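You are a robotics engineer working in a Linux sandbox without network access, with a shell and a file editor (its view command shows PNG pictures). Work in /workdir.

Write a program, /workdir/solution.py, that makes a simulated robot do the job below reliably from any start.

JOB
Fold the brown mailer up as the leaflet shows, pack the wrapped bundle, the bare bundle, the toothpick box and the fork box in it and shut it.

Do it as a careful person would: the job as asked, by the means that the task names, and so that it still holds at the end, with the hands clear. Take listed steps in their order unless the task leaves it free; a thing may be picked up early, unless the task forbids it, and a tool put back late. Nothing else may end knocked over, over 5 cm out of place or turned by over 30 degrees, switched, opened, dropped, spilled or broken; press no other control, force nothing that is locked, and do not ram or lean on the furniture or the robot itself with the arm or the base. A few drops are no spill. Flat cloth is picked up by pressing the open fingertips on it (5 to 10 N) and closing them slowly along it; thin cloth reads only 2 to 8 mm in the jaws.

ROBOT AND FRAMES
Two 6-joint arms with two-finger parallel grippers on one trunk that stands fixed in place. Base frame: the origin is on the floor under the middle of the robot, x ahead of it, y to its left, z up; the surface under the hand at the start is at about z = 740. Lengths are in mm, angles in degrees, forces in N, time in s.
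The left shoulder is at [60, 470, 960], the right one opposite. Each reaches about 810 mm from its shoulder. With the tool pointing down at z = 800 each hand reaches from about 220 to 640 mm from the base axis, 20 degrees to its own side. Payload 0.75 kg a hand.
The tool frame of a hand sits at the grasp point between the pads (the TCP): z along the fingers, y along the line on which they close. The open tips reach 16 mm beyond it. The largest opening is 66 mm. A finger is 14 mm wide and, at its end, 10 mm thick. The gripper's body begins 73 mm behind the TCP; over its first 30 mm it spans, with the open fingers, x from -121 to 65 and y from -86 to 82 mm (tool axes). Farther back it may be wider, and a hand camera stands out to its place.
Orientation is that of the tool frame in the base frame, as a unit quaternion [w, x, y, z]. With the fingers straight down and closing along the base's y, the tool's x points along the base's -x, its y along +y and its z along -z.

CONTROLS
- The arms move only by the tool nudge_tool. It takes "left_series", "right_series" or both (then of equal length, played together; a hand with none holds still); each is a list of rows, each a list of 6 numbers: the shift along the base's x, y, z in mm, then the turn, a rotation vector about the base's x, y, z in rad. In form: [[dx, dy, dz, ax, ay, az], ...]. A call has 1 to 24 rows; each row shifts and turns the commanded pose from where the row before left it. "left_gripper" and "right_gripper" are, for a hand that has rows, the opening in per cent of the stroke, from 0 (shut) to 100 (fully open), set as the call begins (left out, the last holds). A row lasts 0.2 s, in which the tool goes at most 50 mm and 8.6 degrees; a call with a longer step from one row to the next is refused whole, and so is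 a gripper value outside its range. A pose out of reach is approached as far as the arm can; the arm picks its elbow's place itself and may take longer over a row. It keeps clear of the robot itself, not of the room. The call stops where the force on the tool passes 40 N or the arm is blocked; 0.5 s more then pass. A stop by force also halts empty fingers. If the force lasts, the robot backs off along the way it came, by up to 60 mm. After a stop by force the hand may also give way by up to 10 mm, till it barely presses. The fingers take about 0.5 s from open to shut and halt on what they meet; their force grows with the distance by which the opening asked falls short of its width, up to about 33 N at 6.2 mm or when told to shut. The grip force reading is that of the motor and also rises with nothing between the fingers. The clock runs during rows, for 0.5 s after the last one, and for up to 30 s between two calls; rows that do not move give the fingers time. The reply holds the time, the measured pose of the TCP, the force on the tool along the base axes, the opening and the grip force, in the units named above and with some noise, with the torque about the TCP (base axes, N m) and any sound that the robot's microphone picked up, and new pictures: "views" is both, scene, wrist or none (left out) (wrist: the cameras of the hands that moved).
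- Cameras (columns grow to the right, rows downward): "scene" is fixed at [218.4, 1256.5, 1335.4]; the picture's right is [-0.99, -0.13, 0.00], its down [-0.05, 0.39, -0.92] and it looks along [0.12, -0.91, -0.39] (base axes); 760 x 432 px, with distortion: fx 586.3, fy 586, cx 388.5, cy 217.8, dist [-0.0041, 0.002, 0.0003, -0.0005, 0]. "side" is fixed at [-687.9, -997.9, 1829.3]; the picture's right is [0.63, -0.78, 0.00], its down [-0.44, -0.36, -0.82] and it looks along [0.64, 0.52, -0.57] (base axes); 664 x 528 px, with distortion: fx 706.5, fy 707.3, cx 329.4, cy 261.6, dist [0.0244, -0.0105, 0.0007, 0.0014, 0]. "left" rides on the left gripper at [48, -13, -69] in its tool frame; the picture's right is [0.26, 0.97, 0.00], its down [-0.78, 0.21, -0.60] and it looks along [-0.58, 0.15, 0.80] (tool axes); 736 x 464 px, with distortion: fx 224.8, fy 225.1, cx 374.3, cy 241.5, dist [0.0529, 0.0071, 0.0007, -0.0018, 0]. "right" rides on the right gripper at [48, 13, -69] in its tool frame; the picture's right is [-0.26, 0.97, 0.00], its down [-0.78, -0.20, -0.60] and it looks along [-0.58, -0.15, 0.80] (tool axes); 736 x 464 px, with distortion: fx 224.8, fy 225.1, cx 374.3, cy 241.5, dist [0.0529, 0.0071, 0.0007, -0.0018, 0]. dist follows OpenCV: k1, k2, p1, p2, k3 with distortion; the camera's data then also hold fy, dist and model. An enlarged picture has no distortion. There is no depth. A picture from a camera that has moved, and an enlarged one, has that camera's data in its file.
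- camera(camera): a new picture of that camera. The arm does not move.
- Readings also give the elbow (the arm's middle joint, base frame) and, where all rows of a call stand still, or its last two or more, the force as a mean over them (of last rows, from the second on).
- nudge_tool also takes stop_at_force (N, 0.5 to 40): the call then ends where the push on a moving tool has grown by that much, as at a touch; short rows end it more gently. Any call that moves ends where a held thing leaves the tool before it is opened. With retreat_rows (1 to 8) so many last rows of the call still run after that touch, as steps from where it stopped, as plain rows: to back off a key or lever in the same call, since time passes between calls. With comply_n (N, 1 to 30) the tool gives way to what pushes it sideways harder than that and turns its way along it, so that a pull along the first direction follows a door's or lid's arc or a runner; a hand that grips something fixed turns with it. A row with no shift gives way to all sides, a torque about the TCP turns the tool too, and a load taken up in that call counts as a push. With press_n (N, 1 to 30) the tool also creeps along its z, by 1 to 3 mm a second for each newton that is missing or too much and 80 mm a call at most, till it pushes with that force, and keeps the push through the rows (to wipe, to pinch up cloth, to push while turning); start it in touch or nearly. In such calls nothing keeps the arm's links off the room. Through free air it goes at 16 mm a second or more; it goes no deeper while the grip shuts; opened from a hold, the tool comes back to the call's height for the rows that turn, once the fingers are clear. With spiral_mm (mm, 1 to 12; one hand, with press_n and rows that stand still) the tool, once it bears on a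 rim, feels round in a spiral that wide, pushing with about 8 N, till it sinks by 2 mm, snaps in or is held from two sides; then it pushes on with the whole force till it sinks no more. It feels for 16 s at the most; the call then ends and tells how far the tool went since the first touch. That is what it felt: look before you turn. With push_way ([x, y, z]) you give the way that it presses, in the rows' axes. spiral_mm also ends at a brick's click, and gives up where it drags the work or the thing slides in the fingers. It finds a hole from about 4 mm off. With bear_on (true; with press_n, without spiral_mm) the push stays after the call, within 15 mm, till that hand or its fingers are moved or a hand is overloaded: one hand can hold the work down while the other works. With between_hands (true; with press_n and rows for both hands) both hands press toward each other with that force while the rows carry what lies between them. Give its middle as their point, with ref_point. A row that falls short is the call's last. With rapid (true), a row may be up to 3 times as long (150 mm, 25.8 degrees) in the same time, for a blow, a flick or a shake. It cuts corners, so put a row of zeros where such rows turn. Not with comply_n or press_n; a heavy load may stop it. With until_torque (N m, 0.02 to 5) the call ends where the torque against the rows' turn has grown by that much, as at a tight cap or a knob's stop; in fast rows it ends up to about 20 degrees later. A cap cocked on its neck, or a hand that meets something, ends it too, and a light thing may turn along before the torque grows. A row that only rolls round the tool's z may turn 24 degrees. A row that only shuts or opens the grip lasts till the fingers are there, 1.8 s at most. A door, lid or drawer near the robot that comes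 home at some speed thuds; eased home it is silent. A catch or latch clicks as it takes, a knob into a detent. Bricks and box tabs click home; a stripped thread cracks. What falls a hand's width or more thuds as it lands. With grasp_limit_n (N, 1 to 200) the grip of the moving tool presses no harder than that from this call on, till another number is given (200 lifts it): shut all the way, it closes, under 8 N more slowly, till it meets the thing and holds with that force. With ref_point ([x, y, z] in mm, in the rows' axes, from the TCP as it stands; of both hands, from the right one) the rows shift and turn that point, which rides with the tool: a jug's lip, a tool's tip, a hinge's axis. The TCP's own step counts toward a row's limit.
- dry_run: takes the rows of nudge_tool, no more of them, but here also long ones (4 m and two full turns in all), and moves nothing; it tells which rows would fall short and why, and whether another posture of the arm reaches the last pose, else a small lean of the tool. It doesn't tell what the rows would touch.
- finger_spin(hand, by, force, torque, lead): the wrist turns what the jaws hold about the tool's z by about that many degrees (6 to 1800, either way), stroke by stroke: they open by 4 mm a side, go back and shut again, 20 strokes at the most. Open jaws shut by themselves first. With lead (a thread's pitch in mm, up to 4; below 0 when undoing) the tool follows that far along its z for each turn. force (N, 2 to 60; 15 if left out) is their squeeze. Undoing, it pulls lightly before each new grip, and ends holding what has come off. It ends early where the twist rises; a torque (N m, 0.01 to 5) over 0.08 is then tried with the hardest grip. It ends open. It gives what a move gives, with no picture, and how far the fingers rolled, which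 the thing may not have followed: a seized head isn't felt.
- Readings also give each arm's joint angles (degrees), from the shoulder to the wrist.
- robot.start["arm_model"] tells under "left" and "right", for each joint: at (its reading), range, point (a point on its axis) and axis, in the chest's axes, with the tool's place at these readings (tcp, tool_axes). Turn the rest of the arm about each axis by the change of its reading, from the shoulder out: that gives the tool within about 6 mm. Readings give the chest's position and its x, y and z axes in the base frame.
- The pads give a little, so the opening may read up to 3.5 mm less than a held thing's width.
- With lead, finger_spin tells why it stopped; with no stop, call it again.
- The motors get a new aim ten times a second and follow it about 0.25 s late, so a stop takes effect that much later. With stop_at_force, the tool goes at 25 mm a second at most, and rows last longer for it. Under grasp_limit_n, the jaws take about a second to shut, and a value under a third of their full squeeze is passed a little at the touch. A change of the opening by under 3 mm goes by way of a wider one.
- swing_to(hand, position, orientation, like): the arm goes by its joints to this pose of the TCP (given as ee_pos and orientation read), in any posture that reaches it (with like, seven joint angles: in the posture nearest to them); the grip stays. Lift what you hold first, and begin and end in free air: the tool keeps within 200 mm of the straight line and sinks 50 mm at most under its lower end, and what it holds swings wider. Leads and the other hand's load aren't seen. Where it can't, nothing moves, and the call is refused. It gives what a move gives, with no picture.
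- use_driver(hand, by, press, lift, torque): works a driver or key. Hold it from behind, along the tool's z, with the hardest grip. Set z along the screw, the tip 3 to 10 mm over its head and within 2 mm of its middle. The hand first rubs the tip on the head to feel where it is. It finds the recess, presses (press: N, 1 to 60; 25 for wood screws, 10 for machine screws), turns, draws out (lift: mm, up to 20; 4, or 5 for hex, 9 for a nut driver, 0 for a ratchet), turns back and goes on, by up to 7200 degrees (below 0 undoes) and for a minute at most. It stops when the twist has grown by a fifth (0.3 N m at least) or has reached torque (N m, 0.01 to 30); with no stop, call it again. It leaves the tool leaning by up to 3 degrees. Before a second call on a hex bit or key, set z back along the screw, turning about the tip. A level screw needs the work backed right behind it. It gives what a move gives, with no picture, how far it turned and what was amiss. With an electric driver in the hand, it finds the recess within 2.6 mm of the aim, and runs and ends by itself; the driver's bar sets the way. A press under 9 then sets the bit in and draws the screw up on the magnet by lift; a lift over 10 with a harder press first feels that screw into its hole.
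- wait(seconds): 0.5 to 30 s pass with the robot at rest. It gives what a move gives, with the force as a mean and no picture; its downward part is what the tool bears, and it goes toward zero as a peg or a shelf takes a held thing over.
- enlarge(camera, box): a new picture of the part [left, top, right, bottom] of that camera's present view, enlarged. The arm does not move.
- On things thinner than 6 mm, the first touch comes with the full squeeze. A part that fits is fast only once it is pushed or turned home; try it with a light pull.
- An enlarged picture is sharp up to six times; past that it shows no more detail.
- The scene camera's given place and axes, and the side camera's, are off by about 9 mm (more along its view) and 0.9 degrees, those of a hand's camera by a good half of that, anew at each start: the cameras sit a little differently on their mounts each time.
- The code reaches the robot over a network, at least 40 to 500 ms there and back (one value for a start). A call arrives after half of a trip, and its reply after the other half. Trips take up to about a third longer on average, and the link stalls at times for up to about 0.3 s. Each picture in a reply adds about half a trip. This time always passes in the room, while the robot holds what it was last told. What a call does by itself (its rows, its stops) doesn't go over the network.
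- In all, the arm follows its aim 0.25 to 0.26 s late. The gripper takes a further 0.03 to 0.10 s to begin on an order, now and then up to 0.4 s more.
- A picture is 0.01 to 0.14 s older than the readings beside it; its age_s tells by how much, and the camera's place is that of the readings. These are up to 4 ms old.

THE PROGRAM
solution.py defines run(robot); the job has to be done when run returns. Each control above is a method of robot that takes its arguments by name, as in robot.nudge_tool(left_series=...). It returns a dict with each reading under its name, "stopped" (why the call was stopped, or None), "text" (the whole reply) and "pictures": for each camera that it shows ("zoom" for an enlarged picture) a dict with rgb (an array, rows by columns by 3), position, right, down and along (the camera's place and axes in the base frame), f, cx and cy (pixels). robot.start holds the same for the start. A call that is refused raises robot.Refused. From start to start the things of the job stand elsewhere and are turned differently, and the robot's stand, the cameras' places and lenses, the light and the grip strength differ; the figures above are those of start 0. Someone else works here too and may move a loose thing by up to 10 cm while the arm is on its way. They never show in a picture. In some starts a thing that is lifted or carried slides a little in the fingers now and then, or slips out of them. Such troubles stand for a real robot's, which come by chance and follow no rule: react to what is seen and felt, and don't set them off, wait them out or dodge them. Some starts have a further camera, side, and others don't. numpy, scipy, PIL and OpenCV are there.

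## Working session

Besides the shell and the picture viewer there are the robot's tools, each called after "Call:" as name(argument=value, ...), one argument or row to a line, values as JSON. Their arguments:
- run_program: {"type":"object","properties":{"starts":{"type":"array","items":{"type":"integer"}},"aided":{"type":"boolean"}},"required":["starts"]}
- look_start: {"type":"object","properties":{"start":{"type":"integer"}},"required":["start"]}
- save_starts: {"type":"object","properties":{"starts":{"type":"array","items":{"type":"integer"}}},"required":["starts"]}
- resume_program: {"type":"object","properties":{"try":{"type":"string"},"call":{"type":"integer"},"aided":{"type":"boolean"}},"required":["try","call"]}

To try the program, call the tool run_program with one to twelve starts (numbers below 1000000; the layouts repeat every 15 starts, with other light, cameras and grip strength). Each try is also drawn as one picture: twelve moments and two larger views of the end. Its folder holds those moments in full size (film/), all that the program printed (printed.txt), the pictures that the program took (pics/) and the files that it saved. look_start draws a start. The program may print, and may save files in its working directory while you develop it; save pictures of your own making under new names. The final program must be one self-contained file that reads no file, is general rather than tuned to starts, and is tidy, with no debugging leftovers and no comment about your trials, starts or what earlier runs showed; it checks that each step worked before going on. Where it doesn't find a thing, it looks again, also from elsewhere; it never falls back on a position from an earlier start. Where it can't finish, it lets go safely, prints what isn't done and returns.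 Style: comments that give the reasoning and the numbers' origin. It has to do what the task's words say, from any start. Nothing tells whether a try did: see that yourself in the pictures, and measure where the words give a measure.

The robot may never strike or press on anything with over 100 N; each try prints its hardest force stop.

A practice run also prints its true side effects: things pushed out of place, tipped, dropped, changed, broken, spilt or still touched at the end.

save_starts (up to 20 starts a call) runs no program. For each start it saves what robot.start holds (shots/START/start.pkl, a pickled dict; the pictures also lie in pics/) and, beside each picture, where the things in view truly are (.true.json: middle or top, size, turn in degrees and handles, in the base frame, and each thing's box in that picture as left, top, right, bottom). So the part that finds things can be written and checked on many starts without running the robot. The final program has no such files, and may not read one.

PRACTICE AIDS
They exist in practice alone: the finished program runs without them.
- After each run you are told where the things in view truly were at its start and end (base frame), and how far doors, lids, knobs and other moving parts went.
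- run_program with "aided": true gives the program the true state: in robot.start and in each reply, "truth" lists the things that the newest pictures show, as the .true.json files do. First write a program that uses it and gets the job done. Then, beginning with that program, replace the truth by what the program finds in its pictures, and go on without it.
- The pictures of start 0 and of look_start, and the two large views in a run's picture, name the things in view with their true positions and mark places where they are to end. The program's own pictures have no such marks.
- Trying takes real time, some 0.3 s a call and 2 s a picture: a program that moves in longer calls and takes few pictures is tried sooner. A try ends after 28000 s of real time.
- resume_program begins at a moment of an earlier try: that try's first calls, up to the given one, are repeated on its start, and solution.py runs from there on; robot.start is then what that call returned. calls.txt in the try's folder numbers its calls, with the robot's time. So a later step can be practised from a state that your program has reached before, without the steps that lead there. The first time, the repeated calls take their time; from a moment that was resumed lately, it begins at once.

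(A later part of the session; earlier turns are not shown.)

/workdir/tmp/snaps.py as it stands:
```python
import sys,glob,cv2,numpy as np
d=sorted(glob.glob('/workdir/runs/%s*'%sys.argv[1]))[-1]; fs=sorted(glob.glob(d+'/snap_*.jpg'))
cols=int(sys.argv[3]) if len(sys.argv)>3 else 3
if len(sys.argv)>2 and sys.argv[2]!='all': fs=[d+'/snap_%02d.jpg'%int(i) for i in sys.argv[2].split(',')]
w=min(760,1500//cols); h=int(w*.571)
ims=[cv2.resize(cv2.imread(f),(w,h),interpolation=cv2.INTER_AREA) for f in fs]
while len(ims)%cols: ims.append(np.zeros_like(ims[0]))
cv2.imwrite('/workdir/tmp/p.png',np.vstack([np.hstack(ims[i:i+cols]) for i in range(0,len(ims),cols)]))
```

```bash
cd /workdir; tail -n +6 runs/007_start4/log.txt | cut -c1-220; python3 tmp/snaps.py 007
```

```text
survey 9 [1.6 1.8 1.2 1.1 1.9 1.9 1.8 1.  0.6] [382.   58.2] -9.45 [-1.2  0.3 -0.5  2.1  0.5 -1.3] [-2.  -0.4  0.6  4.6 -0.2 -3.7]
CHECKPOINT survey call 6 real 25
  t=23.2 L [ 0.5 30.2 24.6] err [ 0.5  0.2 -0.4] F [-8  8  4] op 0.2 R [   0.8 -266.4   25.1] err [0.8 1.6 0.1] F [1 1 4] op 0.0
  t=24.5 L [ 1.2 29.4  9.3] err [ 1.2 -0.6  1.3] F [-4  5  5] op 0.2 R [  -1.1 -270.6    3.2] err [-1.1 -2.6 -1.8] F [-7 -5  8] op 0.0
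  t=26.3 L [ 2.6 27.7  3.6] err [ 2.6 -2.3  8.6] F [-3  4  4] op 0.2 R [   1.  -266.2    5.3] err [1.  1.8 8.3] F [0 0 1] op 0.0 STOPPED stopped in row 3 (right hand): the force on the tool passed its limit at 42 N (the 
SNAP 1 down  | [380.0, 56.0, 741.0] yaw -99.0 tilt 0
  t=28.1 R [  -1.4 -251.5    7.3] err [-1.4 -0.5 10.3] F [-7 -7  5] op 0.0 stops so far: 1, the hardest at 42 N
SNAP 2 butt  | [380.0, 56.0, 741.0] yaw -99.0 tilt 0
  t=30.2 R [  -1.9 -247.6   27.2] err [-1.9  0.5 10.1] F [-1  0 -8] op 0.0 stops so far: 1, the hardest at 42 N
SNAP 3 8  | [380.0, 56.0, 741.0] yaw -99.0 tilt 0
  t=32.2 R [  -1.7 -230.4   46.4] err [-1.7  0.8 10.7] F [ 1 -1 -9] op 0.0 stops so far: 1, the hardest at 42 N
SNAP 4 20  | [380.0, 56.0, 741.0] yaw -99.0 tilt 0
  t=35.1 R [  -1.9 -168.6   43.9] err [-1.9  0.5 10.6] F [-1 -1 -8] op 0.0 stops so far: 1, the hardest at 42 N
SNAP 5 45  | [380.0, 56.0, 741.0] yaw -99.0 tilt 0
  t=37.0 R [  -0.5 -198.4   30.9] err [-0.5  1.6 10.9] F [ 8  8 -7] op 0.0 stops so far: 1, the hardest at 42 N
SNAP 6 back  | [380.0, 56.0, 741.0] yaw -99.0 tilt 0
  t=40.0 R [  -1.7 -137.6   57.6] err [-1.7 -0.4 11.1] F [-8 -9  3] op 0.0 stops so far: 1, the hardest at 42 N
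SNAP 7 90  | [380.0, 56.0, 741.0] yaw -99.0 tilt 0
  t=42.5 R [  -0.7 -199.    51.3] err [-0.7  1.  11.3] F [ 8  8 -7] op 0.0 stops so far: 1, the hardest at 42 N
SNAP 8 back  | [380.0, 56.0, 741.0] yaw -99.0 tilt 0
SNAP 9 wait  | [380.0, 56.0, 741.0] yaw -99.0 tilt 0
```

View /workdir/tmp/p.png

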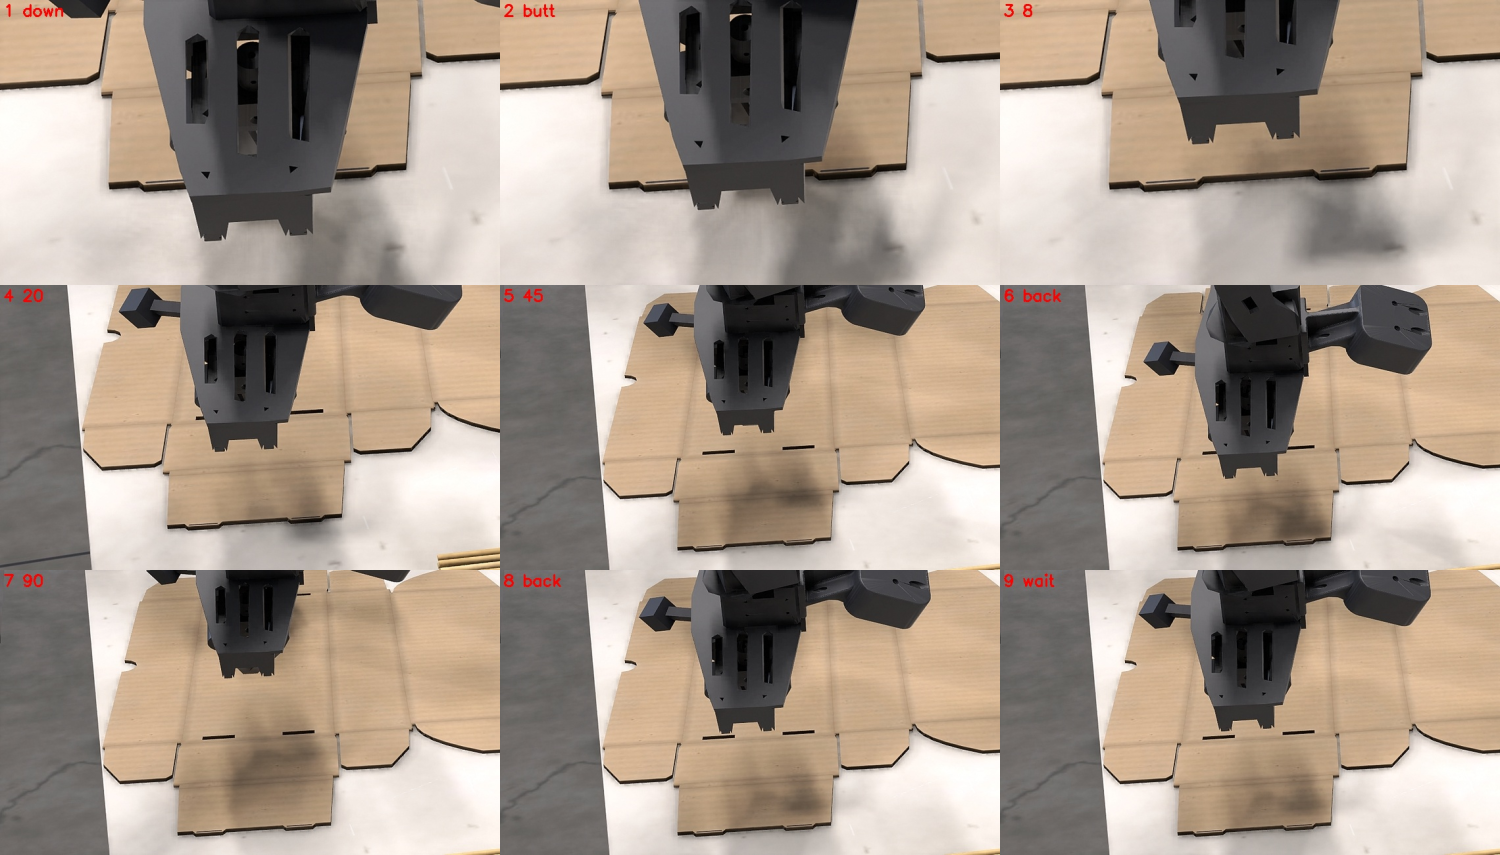

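```bash
cd /workdir; ls; ls src exp tmp runs; wc -l src/*
```

```text
__pycache__
build.sh
exp
pics
runs
shots
solution.py
src
start0
tmp
exp:
e01.py
e02.py
e03.py

runs:
002_start8
003_start8
004_start8
005_start2
005_start5
005_start8
006_start8
007_start4

src:
a_math.py
b_kin.py
c_mailer.py
d_view.py
e_fit.py
f_arm.py
g_calib.py
h_job.py
y_debug.py

tmp:
cams.pkl
chk.py
geo.py
m_scene.png
mont.py
p.png
plot.py
rect.png
rect.py
snaps.py
t1.py
t10.py
t2.py
t3.py
t4.py
t5.py
t6.py
t7.py
t8.py
t9.py
util.py
   90 src/a_math.py
   58 src/b_kin.py
   98 src/c_mailer.py
   62 src/d_view.py
  198 src/e_fit.py
  120 src/f_arm.py
   45 src/g_calib.py
   43 src/h_job.py
   52 src/y_debug.py
  766 total
```

```bash
cd /workdir; cat src/a_math.py src/b_kin.py src/c_mailer.py src/d_view.py
```

```text
import time
import numpy as np
import cv2
from scipy.optimize import least_squares
from scipy.spatial.transform import Rotation

HANDS = ("left", "right")
SIDE = {"left": 1.0, "right": -1.0}     # sign of y on each hand's own side
EX, EY, EZ = np.eye(3)
TABLE = 740.0
OPEN = 66.0                             # the widest opening
TIP = np.array([3.4, 0.0, 16.0])        # between the fingers' ends (tool frame), from the hand cameras' pictures


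def unit(v):
    v = np.asarray(v, float)
    return v / np.linalg.norm(v)


def rot(axis, degrees):
    return cv2.Rodrigues(unit(axis) * np.radians(degrees))[0]


def expm(vector):
    return cv2.Rodrigues(np.asarray(vector, float))[0]


def logm(R):
    return Rotation.from_matrix(R).as_rotvec()


def pose(R=np.eye(3), p=(0, 0, 0)):
    T = np.eye(4)
    T[:3, :3], T[:3, 3] = R, p
    return T


def inv(T):
    return pose(T[:3, :3].T, -T[:3, :3].T @ T[:3, 3])


def apply(T, points):
    return np.asarray(points, float) @ T[:3, :3].T + T[:3, 3]


def turn_about(point, axis, degrees):
    R = rot(axis, degrees)
    return pose(R, point - R @ point)


def blend(A, B, s):
    """The pose a share s of the way from A to B."""
    R = expm(s * logm(B[:3, :3] @ A[:3, :3].T)) @ A[:3, :3]
    return pose(R, (1 - s) * A[:3, 3] + s * B[:3, 3])


def read_pose(reply, hand):
    w, x, y, z = reply[hand + "_orientation"]
    return pose(Rotation.from_quat([x, y, z, w]).as_matrix(), reply[hand + "_ee_pos"])


def read_joints(reply, hand):
    """The six joints that move; the third of the seven readings is a dummy."""
    return np.delete(np.array(reply[hand + "_joint angles"], float), 2)


def twist(x):
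    """The pose of a small shift (mm) and turn (rad)."""
    return pose(expm(x[3:6]), x[:3])


def untwist(T):
    return np.concatenate([T[:3, 3], logm(T[:3, :3])])


def on_table(x, y, yaw):
    return pose(rot(EZ, yaw), (x, y, TABLE))


def yaw_of(T):
    return np.degrees(np.arctan2(T[1, 0], T[0, 0]))


def spread(mm, degrees):
    """Six standard deviations, for a shift and a turn."""
    return np.concatenate([np.broadcast_to(mm, 3), np.radians(np.broadcast_to(degrees, 3))])


class Trouble(Exception):
    """A step did not work and could not be put right."""


class Chain:
    """An arm's kinematics. The right arm reads as the mirror image of the left one."""

    def __init__(self, start, hand):
        model = start["arm_model"][hand]
        points = np.array(model["point"])
        self.side = SIDE[hand]
        self.shoulder = points[1] + np.round(start["chest position"], -1)
        self.upper = np.linalg.norm(points[3] - points[1])
        self.fore = np.linalg.norm(points[5] - points[3])
        self.hand = np.linalg.norm(model["tcp"] - points[5])
        elbow = points[3] - points[1]
        self.crank = np.degrees(np.arctan2(np.hypot(*elbow[:2]), elbow[2])) - model["at"][1]
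        self.range = np.delete(np.array(model["range"]), 2, 0)

    def frames(self, q):
        """The tool's pose, and each joint's axis and a point on it."""
        s = self.side
        R1 = rot(EZ, -s * q[0])
        elbow = self.shoulder + R1 @ rot(EY, q[1] + self.crank) @ EZ * self.upper
        R3 = R1 @ rot(EY, q[1] + q[2])
        wrist = elbow + R3[:, 2] * self.fore
        R4 = R3 @ rot(EZ, -s * q[3])
        R5 = R4 @ rot(EY, q[4])
        R6 = R5 @ rot(EZ, -s * q[5])
        axes = np.array([-s * EZ, R1[:, 1], R1[:, 1], -s * R3[:, 2], R4[:, 1], -s * R5[:, 2]])
        points = np.array([self.shoulder, self.shoulder, elbow, wrist, wrist, wrist])
        return pose(R6, wrist + R6[:, 2] * self.hand), axes, points

    def forward(self, q):
        return self.frames(q)[0]

    def inverse(self, T, near):
        """Elbow-up joints for a pose; of the two wrist postures the one nearer to `near`."""
        s = self.side
        w = T[:3, 3] - T[:3, 2] * self.hand - self.shoulder
        d = min(np.linalg.norm(w), self.upper + self.fore - 0.5)
        lean = np.arctan2(np.hypot(w[0], w[1]), w[2])
        a = np.arccos((self.upper ** 2 + d * d - self.fore ** 2) / (2 * self.upper * d))
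        b = np.arccos((self.fore ** 2 + d * d - self.upper ** 2) / (2 * self.fore * d))
        q0 = -s * np.degrees(np.arctan2(w[1], w[0]))
        q1 = np.degrees(lean - a) - self.crank
        q2 = np.degrees(lean + b) - q1
        M = (rot(EZ, -s * q0) @ rot(EY, q1 + q2)).T @ T[:3, :3]
        roll = -s * np.degrees(np.arctan2(M[1, 2], M[0, 2]))
        bend = np.degrees(np.arccos(np.clip(M[2, 2], -1, 1)))
        spin = -s * np.degrees(np.arctan2(M[2, 1], -M[2, 0]))
        options = np.array([[q0, q1, q2, roll, bend, spin], [q0, q1, q2, roll + 180, -bend, spin + 180]])
        options = near + (options - near + 180) % 360 - 180
        return options[np.argmin(np.abs(options - near).sum(1))]

    def margin(self, T, near):
        """How far a pose is inside the arm's limits: the least of the joints' room in degrees and the reach in mm."""
        q = self.inverse(T, near)
        reach = self.upper + self.fore - np.linalg.norm(T[:3, 3] - T[:3, 2] * self.hand - self.shoulder)
        return min(reach, (q - self.range[:, 0]).min(), (self.range[:, 1] - q).min())


# ---------------------------------------------------------------------------
# The mailer. Its frame: origin in the middle of the floor panel's underside, X toward the lid,
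# Y to the left, Z up. All sizes (mm) were measured on rectified pictures of the flat blank.
# ---------------------------------------------------------------------------
CARD = 3.0
HALF_DEPTH, HALF_LENGTH, WALL = 55.5, 137.2, 56.8      # between the creases
LID_X, TUCK_X, TUCK_END = 112.3, 220.4, 272.0
EAR_Y, WING_Y, TOP_Y, INNER_Y, INNER_END = 133.8, 126.2, 194.4, 201.0, 255.0


def both_halves(points):
    return points + [(x, -y) for x, y in points[::-1]]


def die_cut():
    """name: (parent, point on the crease, way from the crease into the panel, outline)."""
    ear = [(58.0, EAR_Y), (58.0, 180.5), (61.5, 184.5), (94.0, 184.5), (109.0, 160.0), (110.5, EAR_Y)]
    wing = [(113.5, WING_Y), (115.5, 134.0), (121.5, 144.0), (131.0, 154.0), (144.5, 164.0), (161.0, 174.0),
            (197.0, 174.0), (213.0, WING_Y)]
    panels = {
        "floor": (None, None, None, both_halves([(-HALF_DEPTH, HALF_LENGTH), (HALF_DEPTH, HALF_LENGTH)])),
        "front": ("floor", (-HALF_DEPTH, 0), (-1, 0), both_halves(
            [(-101.0, 0.1), (-104.0, 8.0), (-112.0, 11.0), (-112.0, EAR_Y), (-HALF_DEPTH, EAR_Y)])),
        "back": ("floor", (HALF_DEPTH, 0), (1, 0), both_halves([(HALF_DEPTH, EAR_Y), (LID_X, EAR_Y)])),
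        "lid": ("back", (LID_X, 0), (1, 0), both_halves([(LID_X, WING_Y), (TUCK_X, WING_Y)])),
        "tuck": ("lid", (TUCK_X, 0), (1, 0), both_halves(
            [(TUCK_X, 122.5), (251.0, 122.0), (261.5, 119.0), (269.0, 111.5), (TUCK_END, 101.0)])),
    }
    for hand, s in SIDE.items():
        for name, parent, y, outline in (
                ("front ear", "front", EAR_Y, [(-x, y) for x, y in ear]),
                ("back ear", "back", EAR_Y, ear),
                ("wing", "lid", WING_Y, wing),
                ("outer", "floor", HALF_LENGTH, [(-56.3, HALF_LENGTH), (-56.3, TOP_Y), (56.3, TOP_Y), (56.3, HALF_LENGTH)]),
                ("top", hand + " outer", TOP_Y, [(-52.5, TOP_Y), (-52.5, INNER_Y), (52.5, INNER_Y), (52.5, TOP_Y)]),
                ("inner", hand + " top", INNER_Y, [(-52.5, INNER_Y), (-50.8, INNER_END), (50.8, INNER_END), (52.5, INNER_Y)])):
            panels[f"{hand} {name}"] = (parent, (0, s * y), (0, s), [(a, s * b) for a, b in outline])
    return panels


PANELS = die_cut()
NAMES = list(PANELS)
HINGES = NAMES[1:]
MAP_ORIGIN, MAP_SCALE = np.array([-130.0, -280.0]), 2


def panel_map():
    """The flat blank as a raster of panel numbers (-1: no card)."""
    raster = np.full((560 * MAP_SCALE, 420 * MAP_SCALE), -1, np.int16)
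    for k, name in enumerate(NAMES):
        corners = (np.array(PANELS[name][3]) - MAP_ORIGIN) * MAP_SCALE
        cv2.fillPoly(raster, [np.round(corners).astype(np.int32)], k)
    return raster


PANEL_MAP = panel_map()


def panel_at(flat):
    cell = np.round(np.clip((flat[..., :2] - MAP_ORIGIN) * MAP_SCALE, 0, np.array(PANEL_MAP.shape[::-1]) - 1))
    cell = cell.astype(int)
    return PANEL_MAP[cell[..., 1], cell[..., 0]]


def panel_poses(frame, angles):
    """For each panel the pose that takes its flat coordinates (z = 0 in mid-card) to the base frame."""
    poses = {"floor": frame @ pose(p=(0, 0, CARD / 2))}
    for name in HINGES:
        parent, point, way, _ = PANELS[name]
        poses[name] = poses[parent] @ turn_about(np.append(point, 0.0), np.cross(np.append(way, 0), EZ),
                                                 angles.get(name, 0.0))
    return poses


def edge_samples(spacing=7.0):
    """Points along every panel's rim: panel number, flat place, outward normal, and whether it is a cut edge."""
    rows = []
    for k, name in enumerate(NAMES):
        corners = np.array(PANELS[name][3], float)
        for a, b in zip(corners, np.roll(corners, -1, 0)):
            length = np.linalg.norm(b - a)
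            if length < 6:
                continue
            normal = np.array([b[1] - a[1], a[0] - b[0]]) / length
            if panel_at((a + b) / 2 + 1.5 * normal) == k:
                normal = -normal
            count = max(1, int(length / spacing))
            for s in (np.arange(count) + 0.5) / count:
                point = a + s * (b - a)
                beyond = panel_at(point + 1.2 * normal)
                joined = beyond >= 0 and (PANELS[NAMES[beyond]][0] == name or PANELS[name][0] == NAMES[beyond])
                rows.append([k, *point, *normal, not joined])
    return np.array(rows)


RIM = edge_samples()


# ---------------------------------------------------------------------------
# Pictures
# ---------------------------------------------------------------------------
class View:
    """One picture, made free of distortion, with its camera's pose (x right, y down, z along)."""

    def __init__(self, picture):
        rgb = np.ascontiguousarray(picture["rgb"], np.uint8)
        self.K = np.array([[picture["f"], 0, picture["cx"]], [0, picture.get("fy", picture["f"]), picture["cy"]], [0, 0, 1]])
        if picture.get("dist") is not None:
            rgb = cv2.undistort(rgb, self.K, np.array(picture["dist"], float))
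        axes = np.array([picture["right"], picture["down"], picture["along"]], float).T
        self.given = pose(Rotation.from_matrix(axes).as_matrix(), picture["position"])
        self.pose = self.given
        self.rgb = rgb
        self.size = np.array(rgb.shape[1::-1])
        # Logarithms turn shade and colour cast into plain offsets; the 6 tames the grain in the dark.
        log = np.log(cv2.GaussianBlur(rgb.astype(np.float32), (0, 0), 0.7) + 6)
        self.light = log.mean(2)
        self.warm = log[..., 0] - log[..., 2]
        self.green = log[..., 1] - (log[..., 0] + log[..., 2]) / 2
        self.dark = np.percentile(self.light, 90) - 1.15

    def project(self, points, camera=None):
        c = apply(inv(self.pose if camera is None else camera), points)
        depth = np.maximum(c[..., 2:], 1.0)
        return c[..., :2] / depth * self.K[[0, 1], [0, 1]] + self.K[:2, 2], c[..., 2]

    def rays(self, pixels):
        xy = (np.asarray(pixels, float) - self.K[:2, 2]) / self.K[[0, 1], [0, 1]]
        return np.concatenate([xy, np.ones_like(xy[..., :1])], -1) @ self.pose[:3, :3].T

    def on_plane(self, pixels, z):
        rays = self.rays(pixels)
        return self.pose[:3, 3] + rays * ((z - self.pose[2, 3]) / rays[..., 2:])

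    def inside(self, pixels, border=0):
        return ((pixels >= border) & (pixels <= self.size - 1 - border)).all(-1)


def sample(image, pixels):
    pixels = np.asarray(pixels, np.float32)
    if not pixels.size:
        return np.zeros(pixels.shape[:-1] + image.shape[2:], image.dtype)
    flat = pixels.reshape(-1, pixels.shape[-2], 2)
    return cv2.remap(image, flat[..., 0], flat[..., 1], cv2.INTER_LINEAR,
                     borderMode=cv2.BORDER_REPLICATE).reshape(pixels.shape[:-1] + image.shape[2:])


def cast(poses, origin, rays):
    """For rays from one origin: the first panel hit (-1: none), and at what multiple of the ray."""
    first = np.full(rays.shape[:-1], -1)
    reach = np.full(rays.shape[:-1], np.inf)
    for k, name in enumerate(NAMES):
        T = poses[name]
        o, d = (origin - T[:3, 3]) @ T[:3, :3], rays @ T[:3, :3]
        t = -o[2] / np.where(np.abs(d[..., 2]) < 1e-9, 1e-9, d[..., 2])
        hit = (t > 0) & (t < reach) & (panel_at(o + t[..., None] * d) == k)
        first[hit], reach[hit] = k, t[hit]
    return first, reach
```

```bash
cd /workdir; cat src/e_fit.py src/f_arm.py
```

```text
def lineage(name):
    """The hinges that move a panel."""
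    return [] if name == "floor" else lineage(PANELS[name][0]) + [name]


MOVED_BY = np.array([[hinge in lineage(name) for hinge in HINGES] for name in NAMES])


def outline_points(view, poses):
    """Rim points that the model shows against something other than card: panel, place, pixel, outward way."""
    panel = RIM[:, 0].astype(int)
    T = np.array([poses[name] for name in NAMES])[panel]
    mid = np.einsum("nij,nj->ni", T[:, :3, :2], RIM[:, 1:3]) + T[:, :3, 3]
    out = np.einsum("nij,nj->ni", T[:, :3, :2], RIM[:, 3:5])
    face = T[:, :3, 2]
    eye = view.pose[:3, 3]
    # The plane through the eye and the edge touches the card at whichever face lies farther out.
    across = np.cross(np.cross(face, out), mid - eye)
    across *= np.sign((across * out).sum(1, keepdims=True)) / np.linalg.norm(across, axis=1, keepdims=True)
    points = mid + face * np.sign((across * face).sum(1, keepdims=True)) * CARD / 2
    pixels, depth = view.project(points)
    way = (across @ view.pose[:3, :3])[:, :2]
    way /= np.linalg.norm(way, axis=1, keepdims=True) + 1e-9
    keep = (depth > 25) & view.inside(pixels, 4)
    _, reach = cast(poses, eye, mid - 0.7 * out - eye)
    keep &= reach > 1 - 2.5 / np.maximum(depth, 1)
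    behind, _ = cast(poses, eye, view.rays(np.stack([pixels + way * 3, pixels + way * 6])))
    keep &= (behind < 0).all(0)
    return panel[keep], points[keep], pixels[keep], way[keep]


def peak(score, curve):
    """Per row: where the score is highest, refined by a parabola through the curve, and that score."""
    best = np.clip(score.argmax(1), 1, score.shape[1] - 2)
    rows = np.arange(len(best))
    a, b, c = curve[rows, best - 1], curve[rows, best], curve[rows, best + 1]
    return best + np.clip(0.5 * (a - c) / np.minimum(a - 2 * b + c, -1e-6), -1, 1), score[rows, best]


def find_outline(view, pixels, way, span):
    """Along each normal: the offset (px) of the step from warm card to paler ground, and a 0..1 weight."""
    steps = np.arange(-span - 5, span + 6)
    where = pixels[:, None] + way[:, None] * steps[None, :, None]
    warm, light = sample(view.warm, where), sample(view.light, where)
    n = len(steps) - 10

    def band(values, first):
        return sum(values[:, first + k:first + k + n] for k in range(3)) / 3
    drop = band(warm, 1) - band(warm, 7)
    lit = np.minimum(band(light, 0), band(light, 8)) > view.dark
    slope = warm[:, 4:4 + n] - warm[:, 6:6 + n]
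    score = np.where(lit & (drop > 0.18), slope, 0) * (1 - 0.5 * (steps[5:-5] / span) ** 2)
    offset, height = peak(score, slope)
    hidden = ~lit[:, max(0, span - 3):span + 4].any(1) & (height <= 0.04)
    return offset - span, np.where(hidden, -1.0, height > 0.04)


def pull_of(view, points, way):
    """Pixels gained along `way` per mm that each point moves, in the camera's axes; and the points in those axes."""
    c = apply(inv(view.pose), points)
    return np.column_stack([way, -(way * c[:, :2]).sum(1) / c[:, 2]]) * view.K[0, 0] / c[:, 2:], c


class Fit:
    """Fits the mailer's frame, its creases and the cameras' poses to the edges in some pictures.

    Each unknown is tied to its first value by a standard deviation; a crease without one stays as given.
    """

    def __init__(self, views, frame, angles, frame_sd, angle_sd, camera_sd, spans):
        self.views, self.frame, self.angles = views, frame, dict(angles)
        first = [frame, np.array([angles.get(name, 0.0) for name in HINGES])] + [view.pose for view in views]
        sd = np.concatenate([frame_sd, [angle_sd.get(name, 0) for name in HINGES], *camera_sd])
        stiffness = 1 / np.maximum(sd, 1e-5) ** 2
        for span in spans:
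            found = [self.measure(view, span) for view in views]
            for _ in range(3):
                J, miss, weight = self.linearise(found, span)
                now = np.array([self.angles.get(name, 0.0) for name in HINGES])
                drift = np.concatenate([untwist(inv(first[0]) @ self.frame), now - first[1]]
                                       + [untwist(inv(T) @ view.pose) for T, view in zip(first[2:], views)])
                # Wide searches find many wrong edges, so they count for less against the first values.
                self.evidence = J.T @ (J * weight[:, None])
                tie = stiffness * max(1.0, span / 3) ** 2
                step = np.linalg.solve(self.evidence + np.diag(tie), J.T @ (weight * miss) - tie * drift)
                self.frame = self.frame @ twist(step[:6])
                self.angles = dict(zip(HINGES, now + step[6:6 + len(HINGES)]))
                for k, view in enumerate(views):
                    view.pose = view.pose @ twist(step[6 + len(HINGES) + 6 * k:])
        self.doubt = dict(zip(HINGES, np.sqrt(np.diag(np.linalg.inv(self.evidence + np.diag(stiffness))))[6:]))
        self.panel = np.concatenate([f[0] for f in found])
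        self.matched = weight > 0.4
        self.share = self.matched.mean() if len(weight) else 0.0

    def measure(self, view, span):
        poses = panel_poses(self.frame, self.angles)
        panel, points, pixels, way = outline_points(view, poses)
        offset, weight = find_outline(view, pixels, way, span)
        seen = weight >= 0
        T = np.array([inv(poses[name]) for name in NAMES])[panel]
        flat = np.einsum("nij,nj->ni", T[:, :3, :3], points) + T[:, :3, 3]
        return panel[seen], flat[seen], (pixels + way * offset[:, None])[seen], way[seen], weight[seen]

    def linearise(self, found, span):
        poses = panel_poses(self.frame, self.angles)
        stack = np.array([poses[name] for name in NAMES])
        pivots = np.array([apply(poses[name], [*PANELS[name][1], 0]) for name in HINGES])
        axes = np.array([poses[name][:3, :3] @ np.cross([*PANELS[name][2], 0], EZ) for name in HINGES])
        blocks, misses, weights = [], [], []
        for k, (view, (panel, flat, target, way, weight)) in enumerate(zip(self.views, found)):
            points = np.einsum("nij,nj->ni", stack[panel, :3, :3], flat) + stack[panel, :3, 3]
            miss = ((target - view.project(points)[0]) * way).sum(1)
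            pull, c = pull_of(view, points, way)
            world = pull @ view.pose[:3, :3].T
            J = np.zeros((len(panel), 6 + len(HINGES) + 6 * len(self.views)))
            J[:, :3] = world @ self.frame[:3, :3]
            J[:, 3:6] = np.cross(points - self.frame[:3, 3], world) @ self.frame[:3, :3]
            lever = np.cross(points[:, None] - pivots, world[:, None])
            J[:, 6:6 + len(HINGES)] = np.radians((lever * axes).sum(2)) * MOVED_BY[panel]
            J[:, 6 + len(HINGES) + 6 * k:][:, :6] = np.column_stack([-pull, -np.cross(c, pull)])
            blocks.append(J)
            misses.append(miss)
            weights.append(weight / (1 + (miss / (0.3 * span)) ** 2) ** 2)
        return np.concatenate(blocks), np.concatenate(misses), np.concatenate(weights)


def table_warmth(view):
    """How warm the bare table looks in this camera. Card lies 0.4 above it, and nothing large lies below."""
    grid = np.stack(np.meshgrid(np.arange(270, 640, 8.0), np.arange(-450, 500, 8.0), [TABLE]), -1).reshape(-1, 3)
    pixels, depth = view.project(grid)
    pixels = pixels[view.inside(pixels) & (depth > 20)]
    if len(pixels) < 50:
        raise Trouble("a picture does not show the table")
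    warm = sample(view.warm, pixels)[sample(view.light, pixels) > view.dark + 0.3]
    low = np.percentile(warm, 15)
    return np.median(warm[warm < low + 0.18])


def find_blank(view):
    """The flat blank's rough frame, as seen from the view's pose, and the share of the picture that agrees."""
    cell, corner = 5.0, np.array([-50.0, -550.0])
    grid = np.stack(np.meshgrid(corner[0] + cell * np.arange(200), corner[1] + cell * np.arange(220), [TABLE]), -1)[:, :, 0]
    pixels, depth = view.project(grid)
    warm = sample(view.warm, pixels) - table_warmth(view)
    seen = view.inside(pixels) & (depth > 20) & (sample(view.light, pixels) > view.dark)
    card = (np.where((warm > 0.22) & (warm < 0.65), 1, -1) * seen).astype(np.float32)
    around = np.stack(np.meshgrid(*[cell * np.arange(-62, 63)] * 2), -1)
    best = (-np.inf,)
    for yaw in np.arange(-45.0, 46, 3):
        shape = (panel_at(around @ rot(EZ, yaw)[:2, :2]) >= 0).astype(np.uint8)
        template = (2.0 * shape - cv2.dilate(shape, np.ones((11, 11), np.uint8))).astype(np.float32)
        _, score, _, at = cv2.minMaxLoc(cv2.matchTemplate(card, template, cv2.TM_CCORR))
        if score > best[0]:
            shown = (np.abs(template) * seen[at[1]:at[1] + 125, at[0]:at[0] + 125]).sum()
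            best = (score, on_table(*(corner + cell * (np.array(at) + 62)), yaw), score / max(shown, 2000))
    return best[1], best[2]


def finger_edges():
    """Points on the outline of the open fingers' ends (tool frame), the outline's way there, and the way out."""
    rows = []
    for s in (1, -1):
        for u in np.arange(3.0, 36, 3):
            rows.append([(8.3 + 0.2 * u, s * (OPEN / 2 + 2.3 + 0.434 * u), 16 - u), (0.2, s * 0.434, -1), (1, s * 0.3, 0.3)])
            rows.append([(-1.5 - 0.361 * u, s * (OPEN / 2 + 0.099 * u), 16 - u), (-0.361, s * 0.099, -1), (-1, -s, 0)])
        rows += [[(x, s * OPEN / 2, 16), (1, 0, 0), (0, -s, 1)] for x in (1.0, 3.4, 5.8)]
    return np.array(rows).transpose(1, 0, 2)


MOUNT_SD = spread((3, 3, 6), 0.35)       # the task's "good half" of 9 mm and 0.9 degrees, most along the view


def fit_mount(views, given):
    """Where a hand camera sits in the tool frame, from its open black fingers; also that fit's information."""
    points, along, outward = finger_edges()
    view, x = views[0], np.zeros(6)
    grey = np.median([v.rgb.astype(np.float32).mean(2) for v in views], 0).astype(np.float32)
    for span in (26, 16, 8, 4, 3):
        mount = given @ twist(x)
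        pixels = view.project(points, mount)[0]
        way = (view.project(points + along, mount)[0] - pixels)[:, ::-1] * [1, -1]
        way *= (np.sign(((view.project(points + outward, mount)[0] - pixels) * way).sum(1)) / np.hypot(*way.T))[:, None]
        steps = np.arange(-span - 3, span + 4)
        profile = sample(grey, pixels[:, None] + way[:, None] * steps[None, :, None])
        slope = profile[:, 4:-2] - profile[:, 2:-4]
        offset, height = peak(slope * (profile[:, 6:] > 1.6 * profile[:, :-6]), slope)
        target, seen = pixels + way * (offset - span)[:, None], height > 12

        def misses(x):
            miss = ((view.project(points, given @ twist(x))[0] - target) * way).sum(1)
            return np.concatenate([miss * seen / max(0.7, span / 6), x / MOUNT_SD])
        result = least_squares(misses, x, loss="cauchy", x_scale=MOUNT_SD)
        x = result.x
    if (seen & (np.abs(result.fun[:-6]) < 1.5)).mean() < 0.6:
        raise Trouble("a hand camera does not show its fingertips")
    return given @ twist(x), result.jac.T @ result.jac


# ---------------------------------------------------------------------------
# Moving the arms
# ---------------------------------------------------------------------------
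# A joint rests behind its command by sag and friction. In degrees, fitted to logged free moves:
# SAG per N m of the arm's own weight, and DRAG plus LOAD_DRAG per N m against the way it last turned.
SAG = np.array([0, 0.2, 0.083, 0.3, 0.18, 0])
DRAG = np.array([0.17, 0.62, 0.0, 0.15, 0.28, 0.18])
LOAD_DRAG = np.array([0, 0.08, 0.15, 0, 0, 0])


class Arm:
    """Turns wanted true poses into commanded ones, and readings into true poses."""

    def __init__(self, start, hand):
        self.name = hand
        self.chain = Chain(start, hand)
        self.offset = np.zeros(6)        # true joint angles less their readings
        self.given_mount = inv(read_pose(start, hand)) @ View(start["pictures"][hand]).given
        self.mount = self.given_mount    # the camera in the tool frame
        self.update(start)
        self.aim = self.joints.copy()    # the readings that the last row asked for
        self.heading = np.zeros(6)       # -1..1: which way each joint last turned
        self.trim = np.zeros(6)          # what is learnt of the lag beyond the fitted figures
        self.sent = self.command(self.aim)

    def update(self, reply):
        self.joints = self.chain.inverse(read_pose(reply, self.name), read_joints(reply, self.name))
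        self.opening = reply[self.name + "_opening"]
        self.force = np.array(reply[self.name + "_ft_force"])

    @property
    def pose(self):
        return self.chain.forward(self.joints + self.offset)

    @property
    def goal(self):
        return self.chain.forward(self.aim + self.offset)

    def margin(self, T):
        return self.chain.margin(T, self.aim)

    def weight_torque(self, q):
        """N m at each joint, from rough link masses (kg) of an arm of this size."""
        T, axes, points = self.chain.frames(q)
        elbow, wrist = points[2], points[3]
        links = ((0.8, 0.69 * elbow + 0.31 * points[0], 2), (0.32, 0.65 * elbow + 0.35 * wrist, 3),
                 (0.41, 0.15 * elbow + 0.85 * wrist, 4), (0.72, apply(T, [-8, 0, -100]), 6))
        torque = np.zeros(6)
        for mass, centre, carried_by in links:
            torque[:carried_by] += (np.cross(centre - points, -0.00981 * mass * EZ) * axes).sum(1)[:carried_by]
        return torque

    def command(self, q):
        load = self.weight_torque(q)
        return self.chain.forward(q - SAG * load + self.heading * (DRAG + LOAD_DRAG * np.abs(load)) + self.trim)

    def row(self, T):
        """The row that brings the tool to the true pose T."""
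        q = self.chain.inverse(T, self.aim + self.offset) - self.offset
        self.heading = np.clip(self.heading + (q - self.aim) / 0.15, -1, 1)
        self.aim = q
        before, self.sent = self.sent, self.command(q)
        return [*(self.sent[:3, 3] - before[:3, 3]), *logm(self.sent[:3, :3] @ before[:3, :3].T)]


def hand_pose(tip, along, across):
    """The TCP pose with the middle of the fingertips at `tip`, fingers pointing `along`, camera toward `across`."""
    z = unit(along)
    x = unit(across - z * np.dot(across, z))
    return pose(np.column_stack([x, np.cross(z, x), z]), np.asarray(tip, float) - TIP[0] * x - TIP[2] * z)


def tip_of(T):
    return apply(T, TIP)


class Rig:
    """Both arms, moved together along paths of true poses."""

    def __init__(self, robot):
        self.robot = robot
        self.arms = {hand: Arm(robot.start, hand) for hand in HANDS}
        self.reply = robot.start

    def move(self, paths, speed=120.0, grip=None, free=(), views=None, pause=0, **options):
        """Runs each hand through its list of poses; the k-th poses of both hands are reached together.

        Hands named in `free` end in free air, so what they miss their aim by is learnt as trim.
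        """
        paths = {hand: [path] if isinstance(path, np.ndarray) else list(path) for hand, path in paths.items()}
        steps = {hand: [] for hand in paths}
        last = {hand: self.arms[hand].goal for hand in paths}
        for k in range(max(map(len, paths.values()))):
            goal = {hand: path[min(k, len(path) - 1)] for hand, path in paths.items()}
            # A row lasts 0.2 s. One degree counts as 5 mm, which leaves the lag's share room within a row's limits.
            length = max(max(np.linalg.norm(goal[h][:3, 3] - last[h][:3, 3]),
                             5 * np.degrees(np.linalg.norm(logm(goal[h][:3, :3] @ last[h][:3, :3].T)))) for h in paths)
            count = max(1, int(np.ceil(length / (0.2 * speed) - 0.05)))
            for hand in paths:
                steps[hand] += [blend(last[hand], goal[hand], (i + 1) / count) for i in range(count)]
            last = goal
        for hand in paths:
            steps[hand] += [last[hand]] * pause
        total = len(next(iter(steps.values())))
        for first in range(0, total, 24):
            call = {hand + "_series": [self.arms[hand].row(T) for T in steps[hand][first:first + 24]] for hand in paths}
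            if first == 0:
                call.update({hand + "_gripper": float(np.clip(mm / 0.66, 0, 100)) for hand, mm in (grip or {}).items()})
            if views and first + 24 >= total:
                call["views"] = views
            self.reply = self.robot.nudge_tool(**call, **options)
            for arm in self.arms.values():
                arm.update(self.reply)
            TRACE(self, paths)
        for hand in free:
            arm = self.arms[hand]
            arm.trim += 0.6 * np.clip(arm.aim - arm.joints, -0.6, 0.6)
        return self.reply
```

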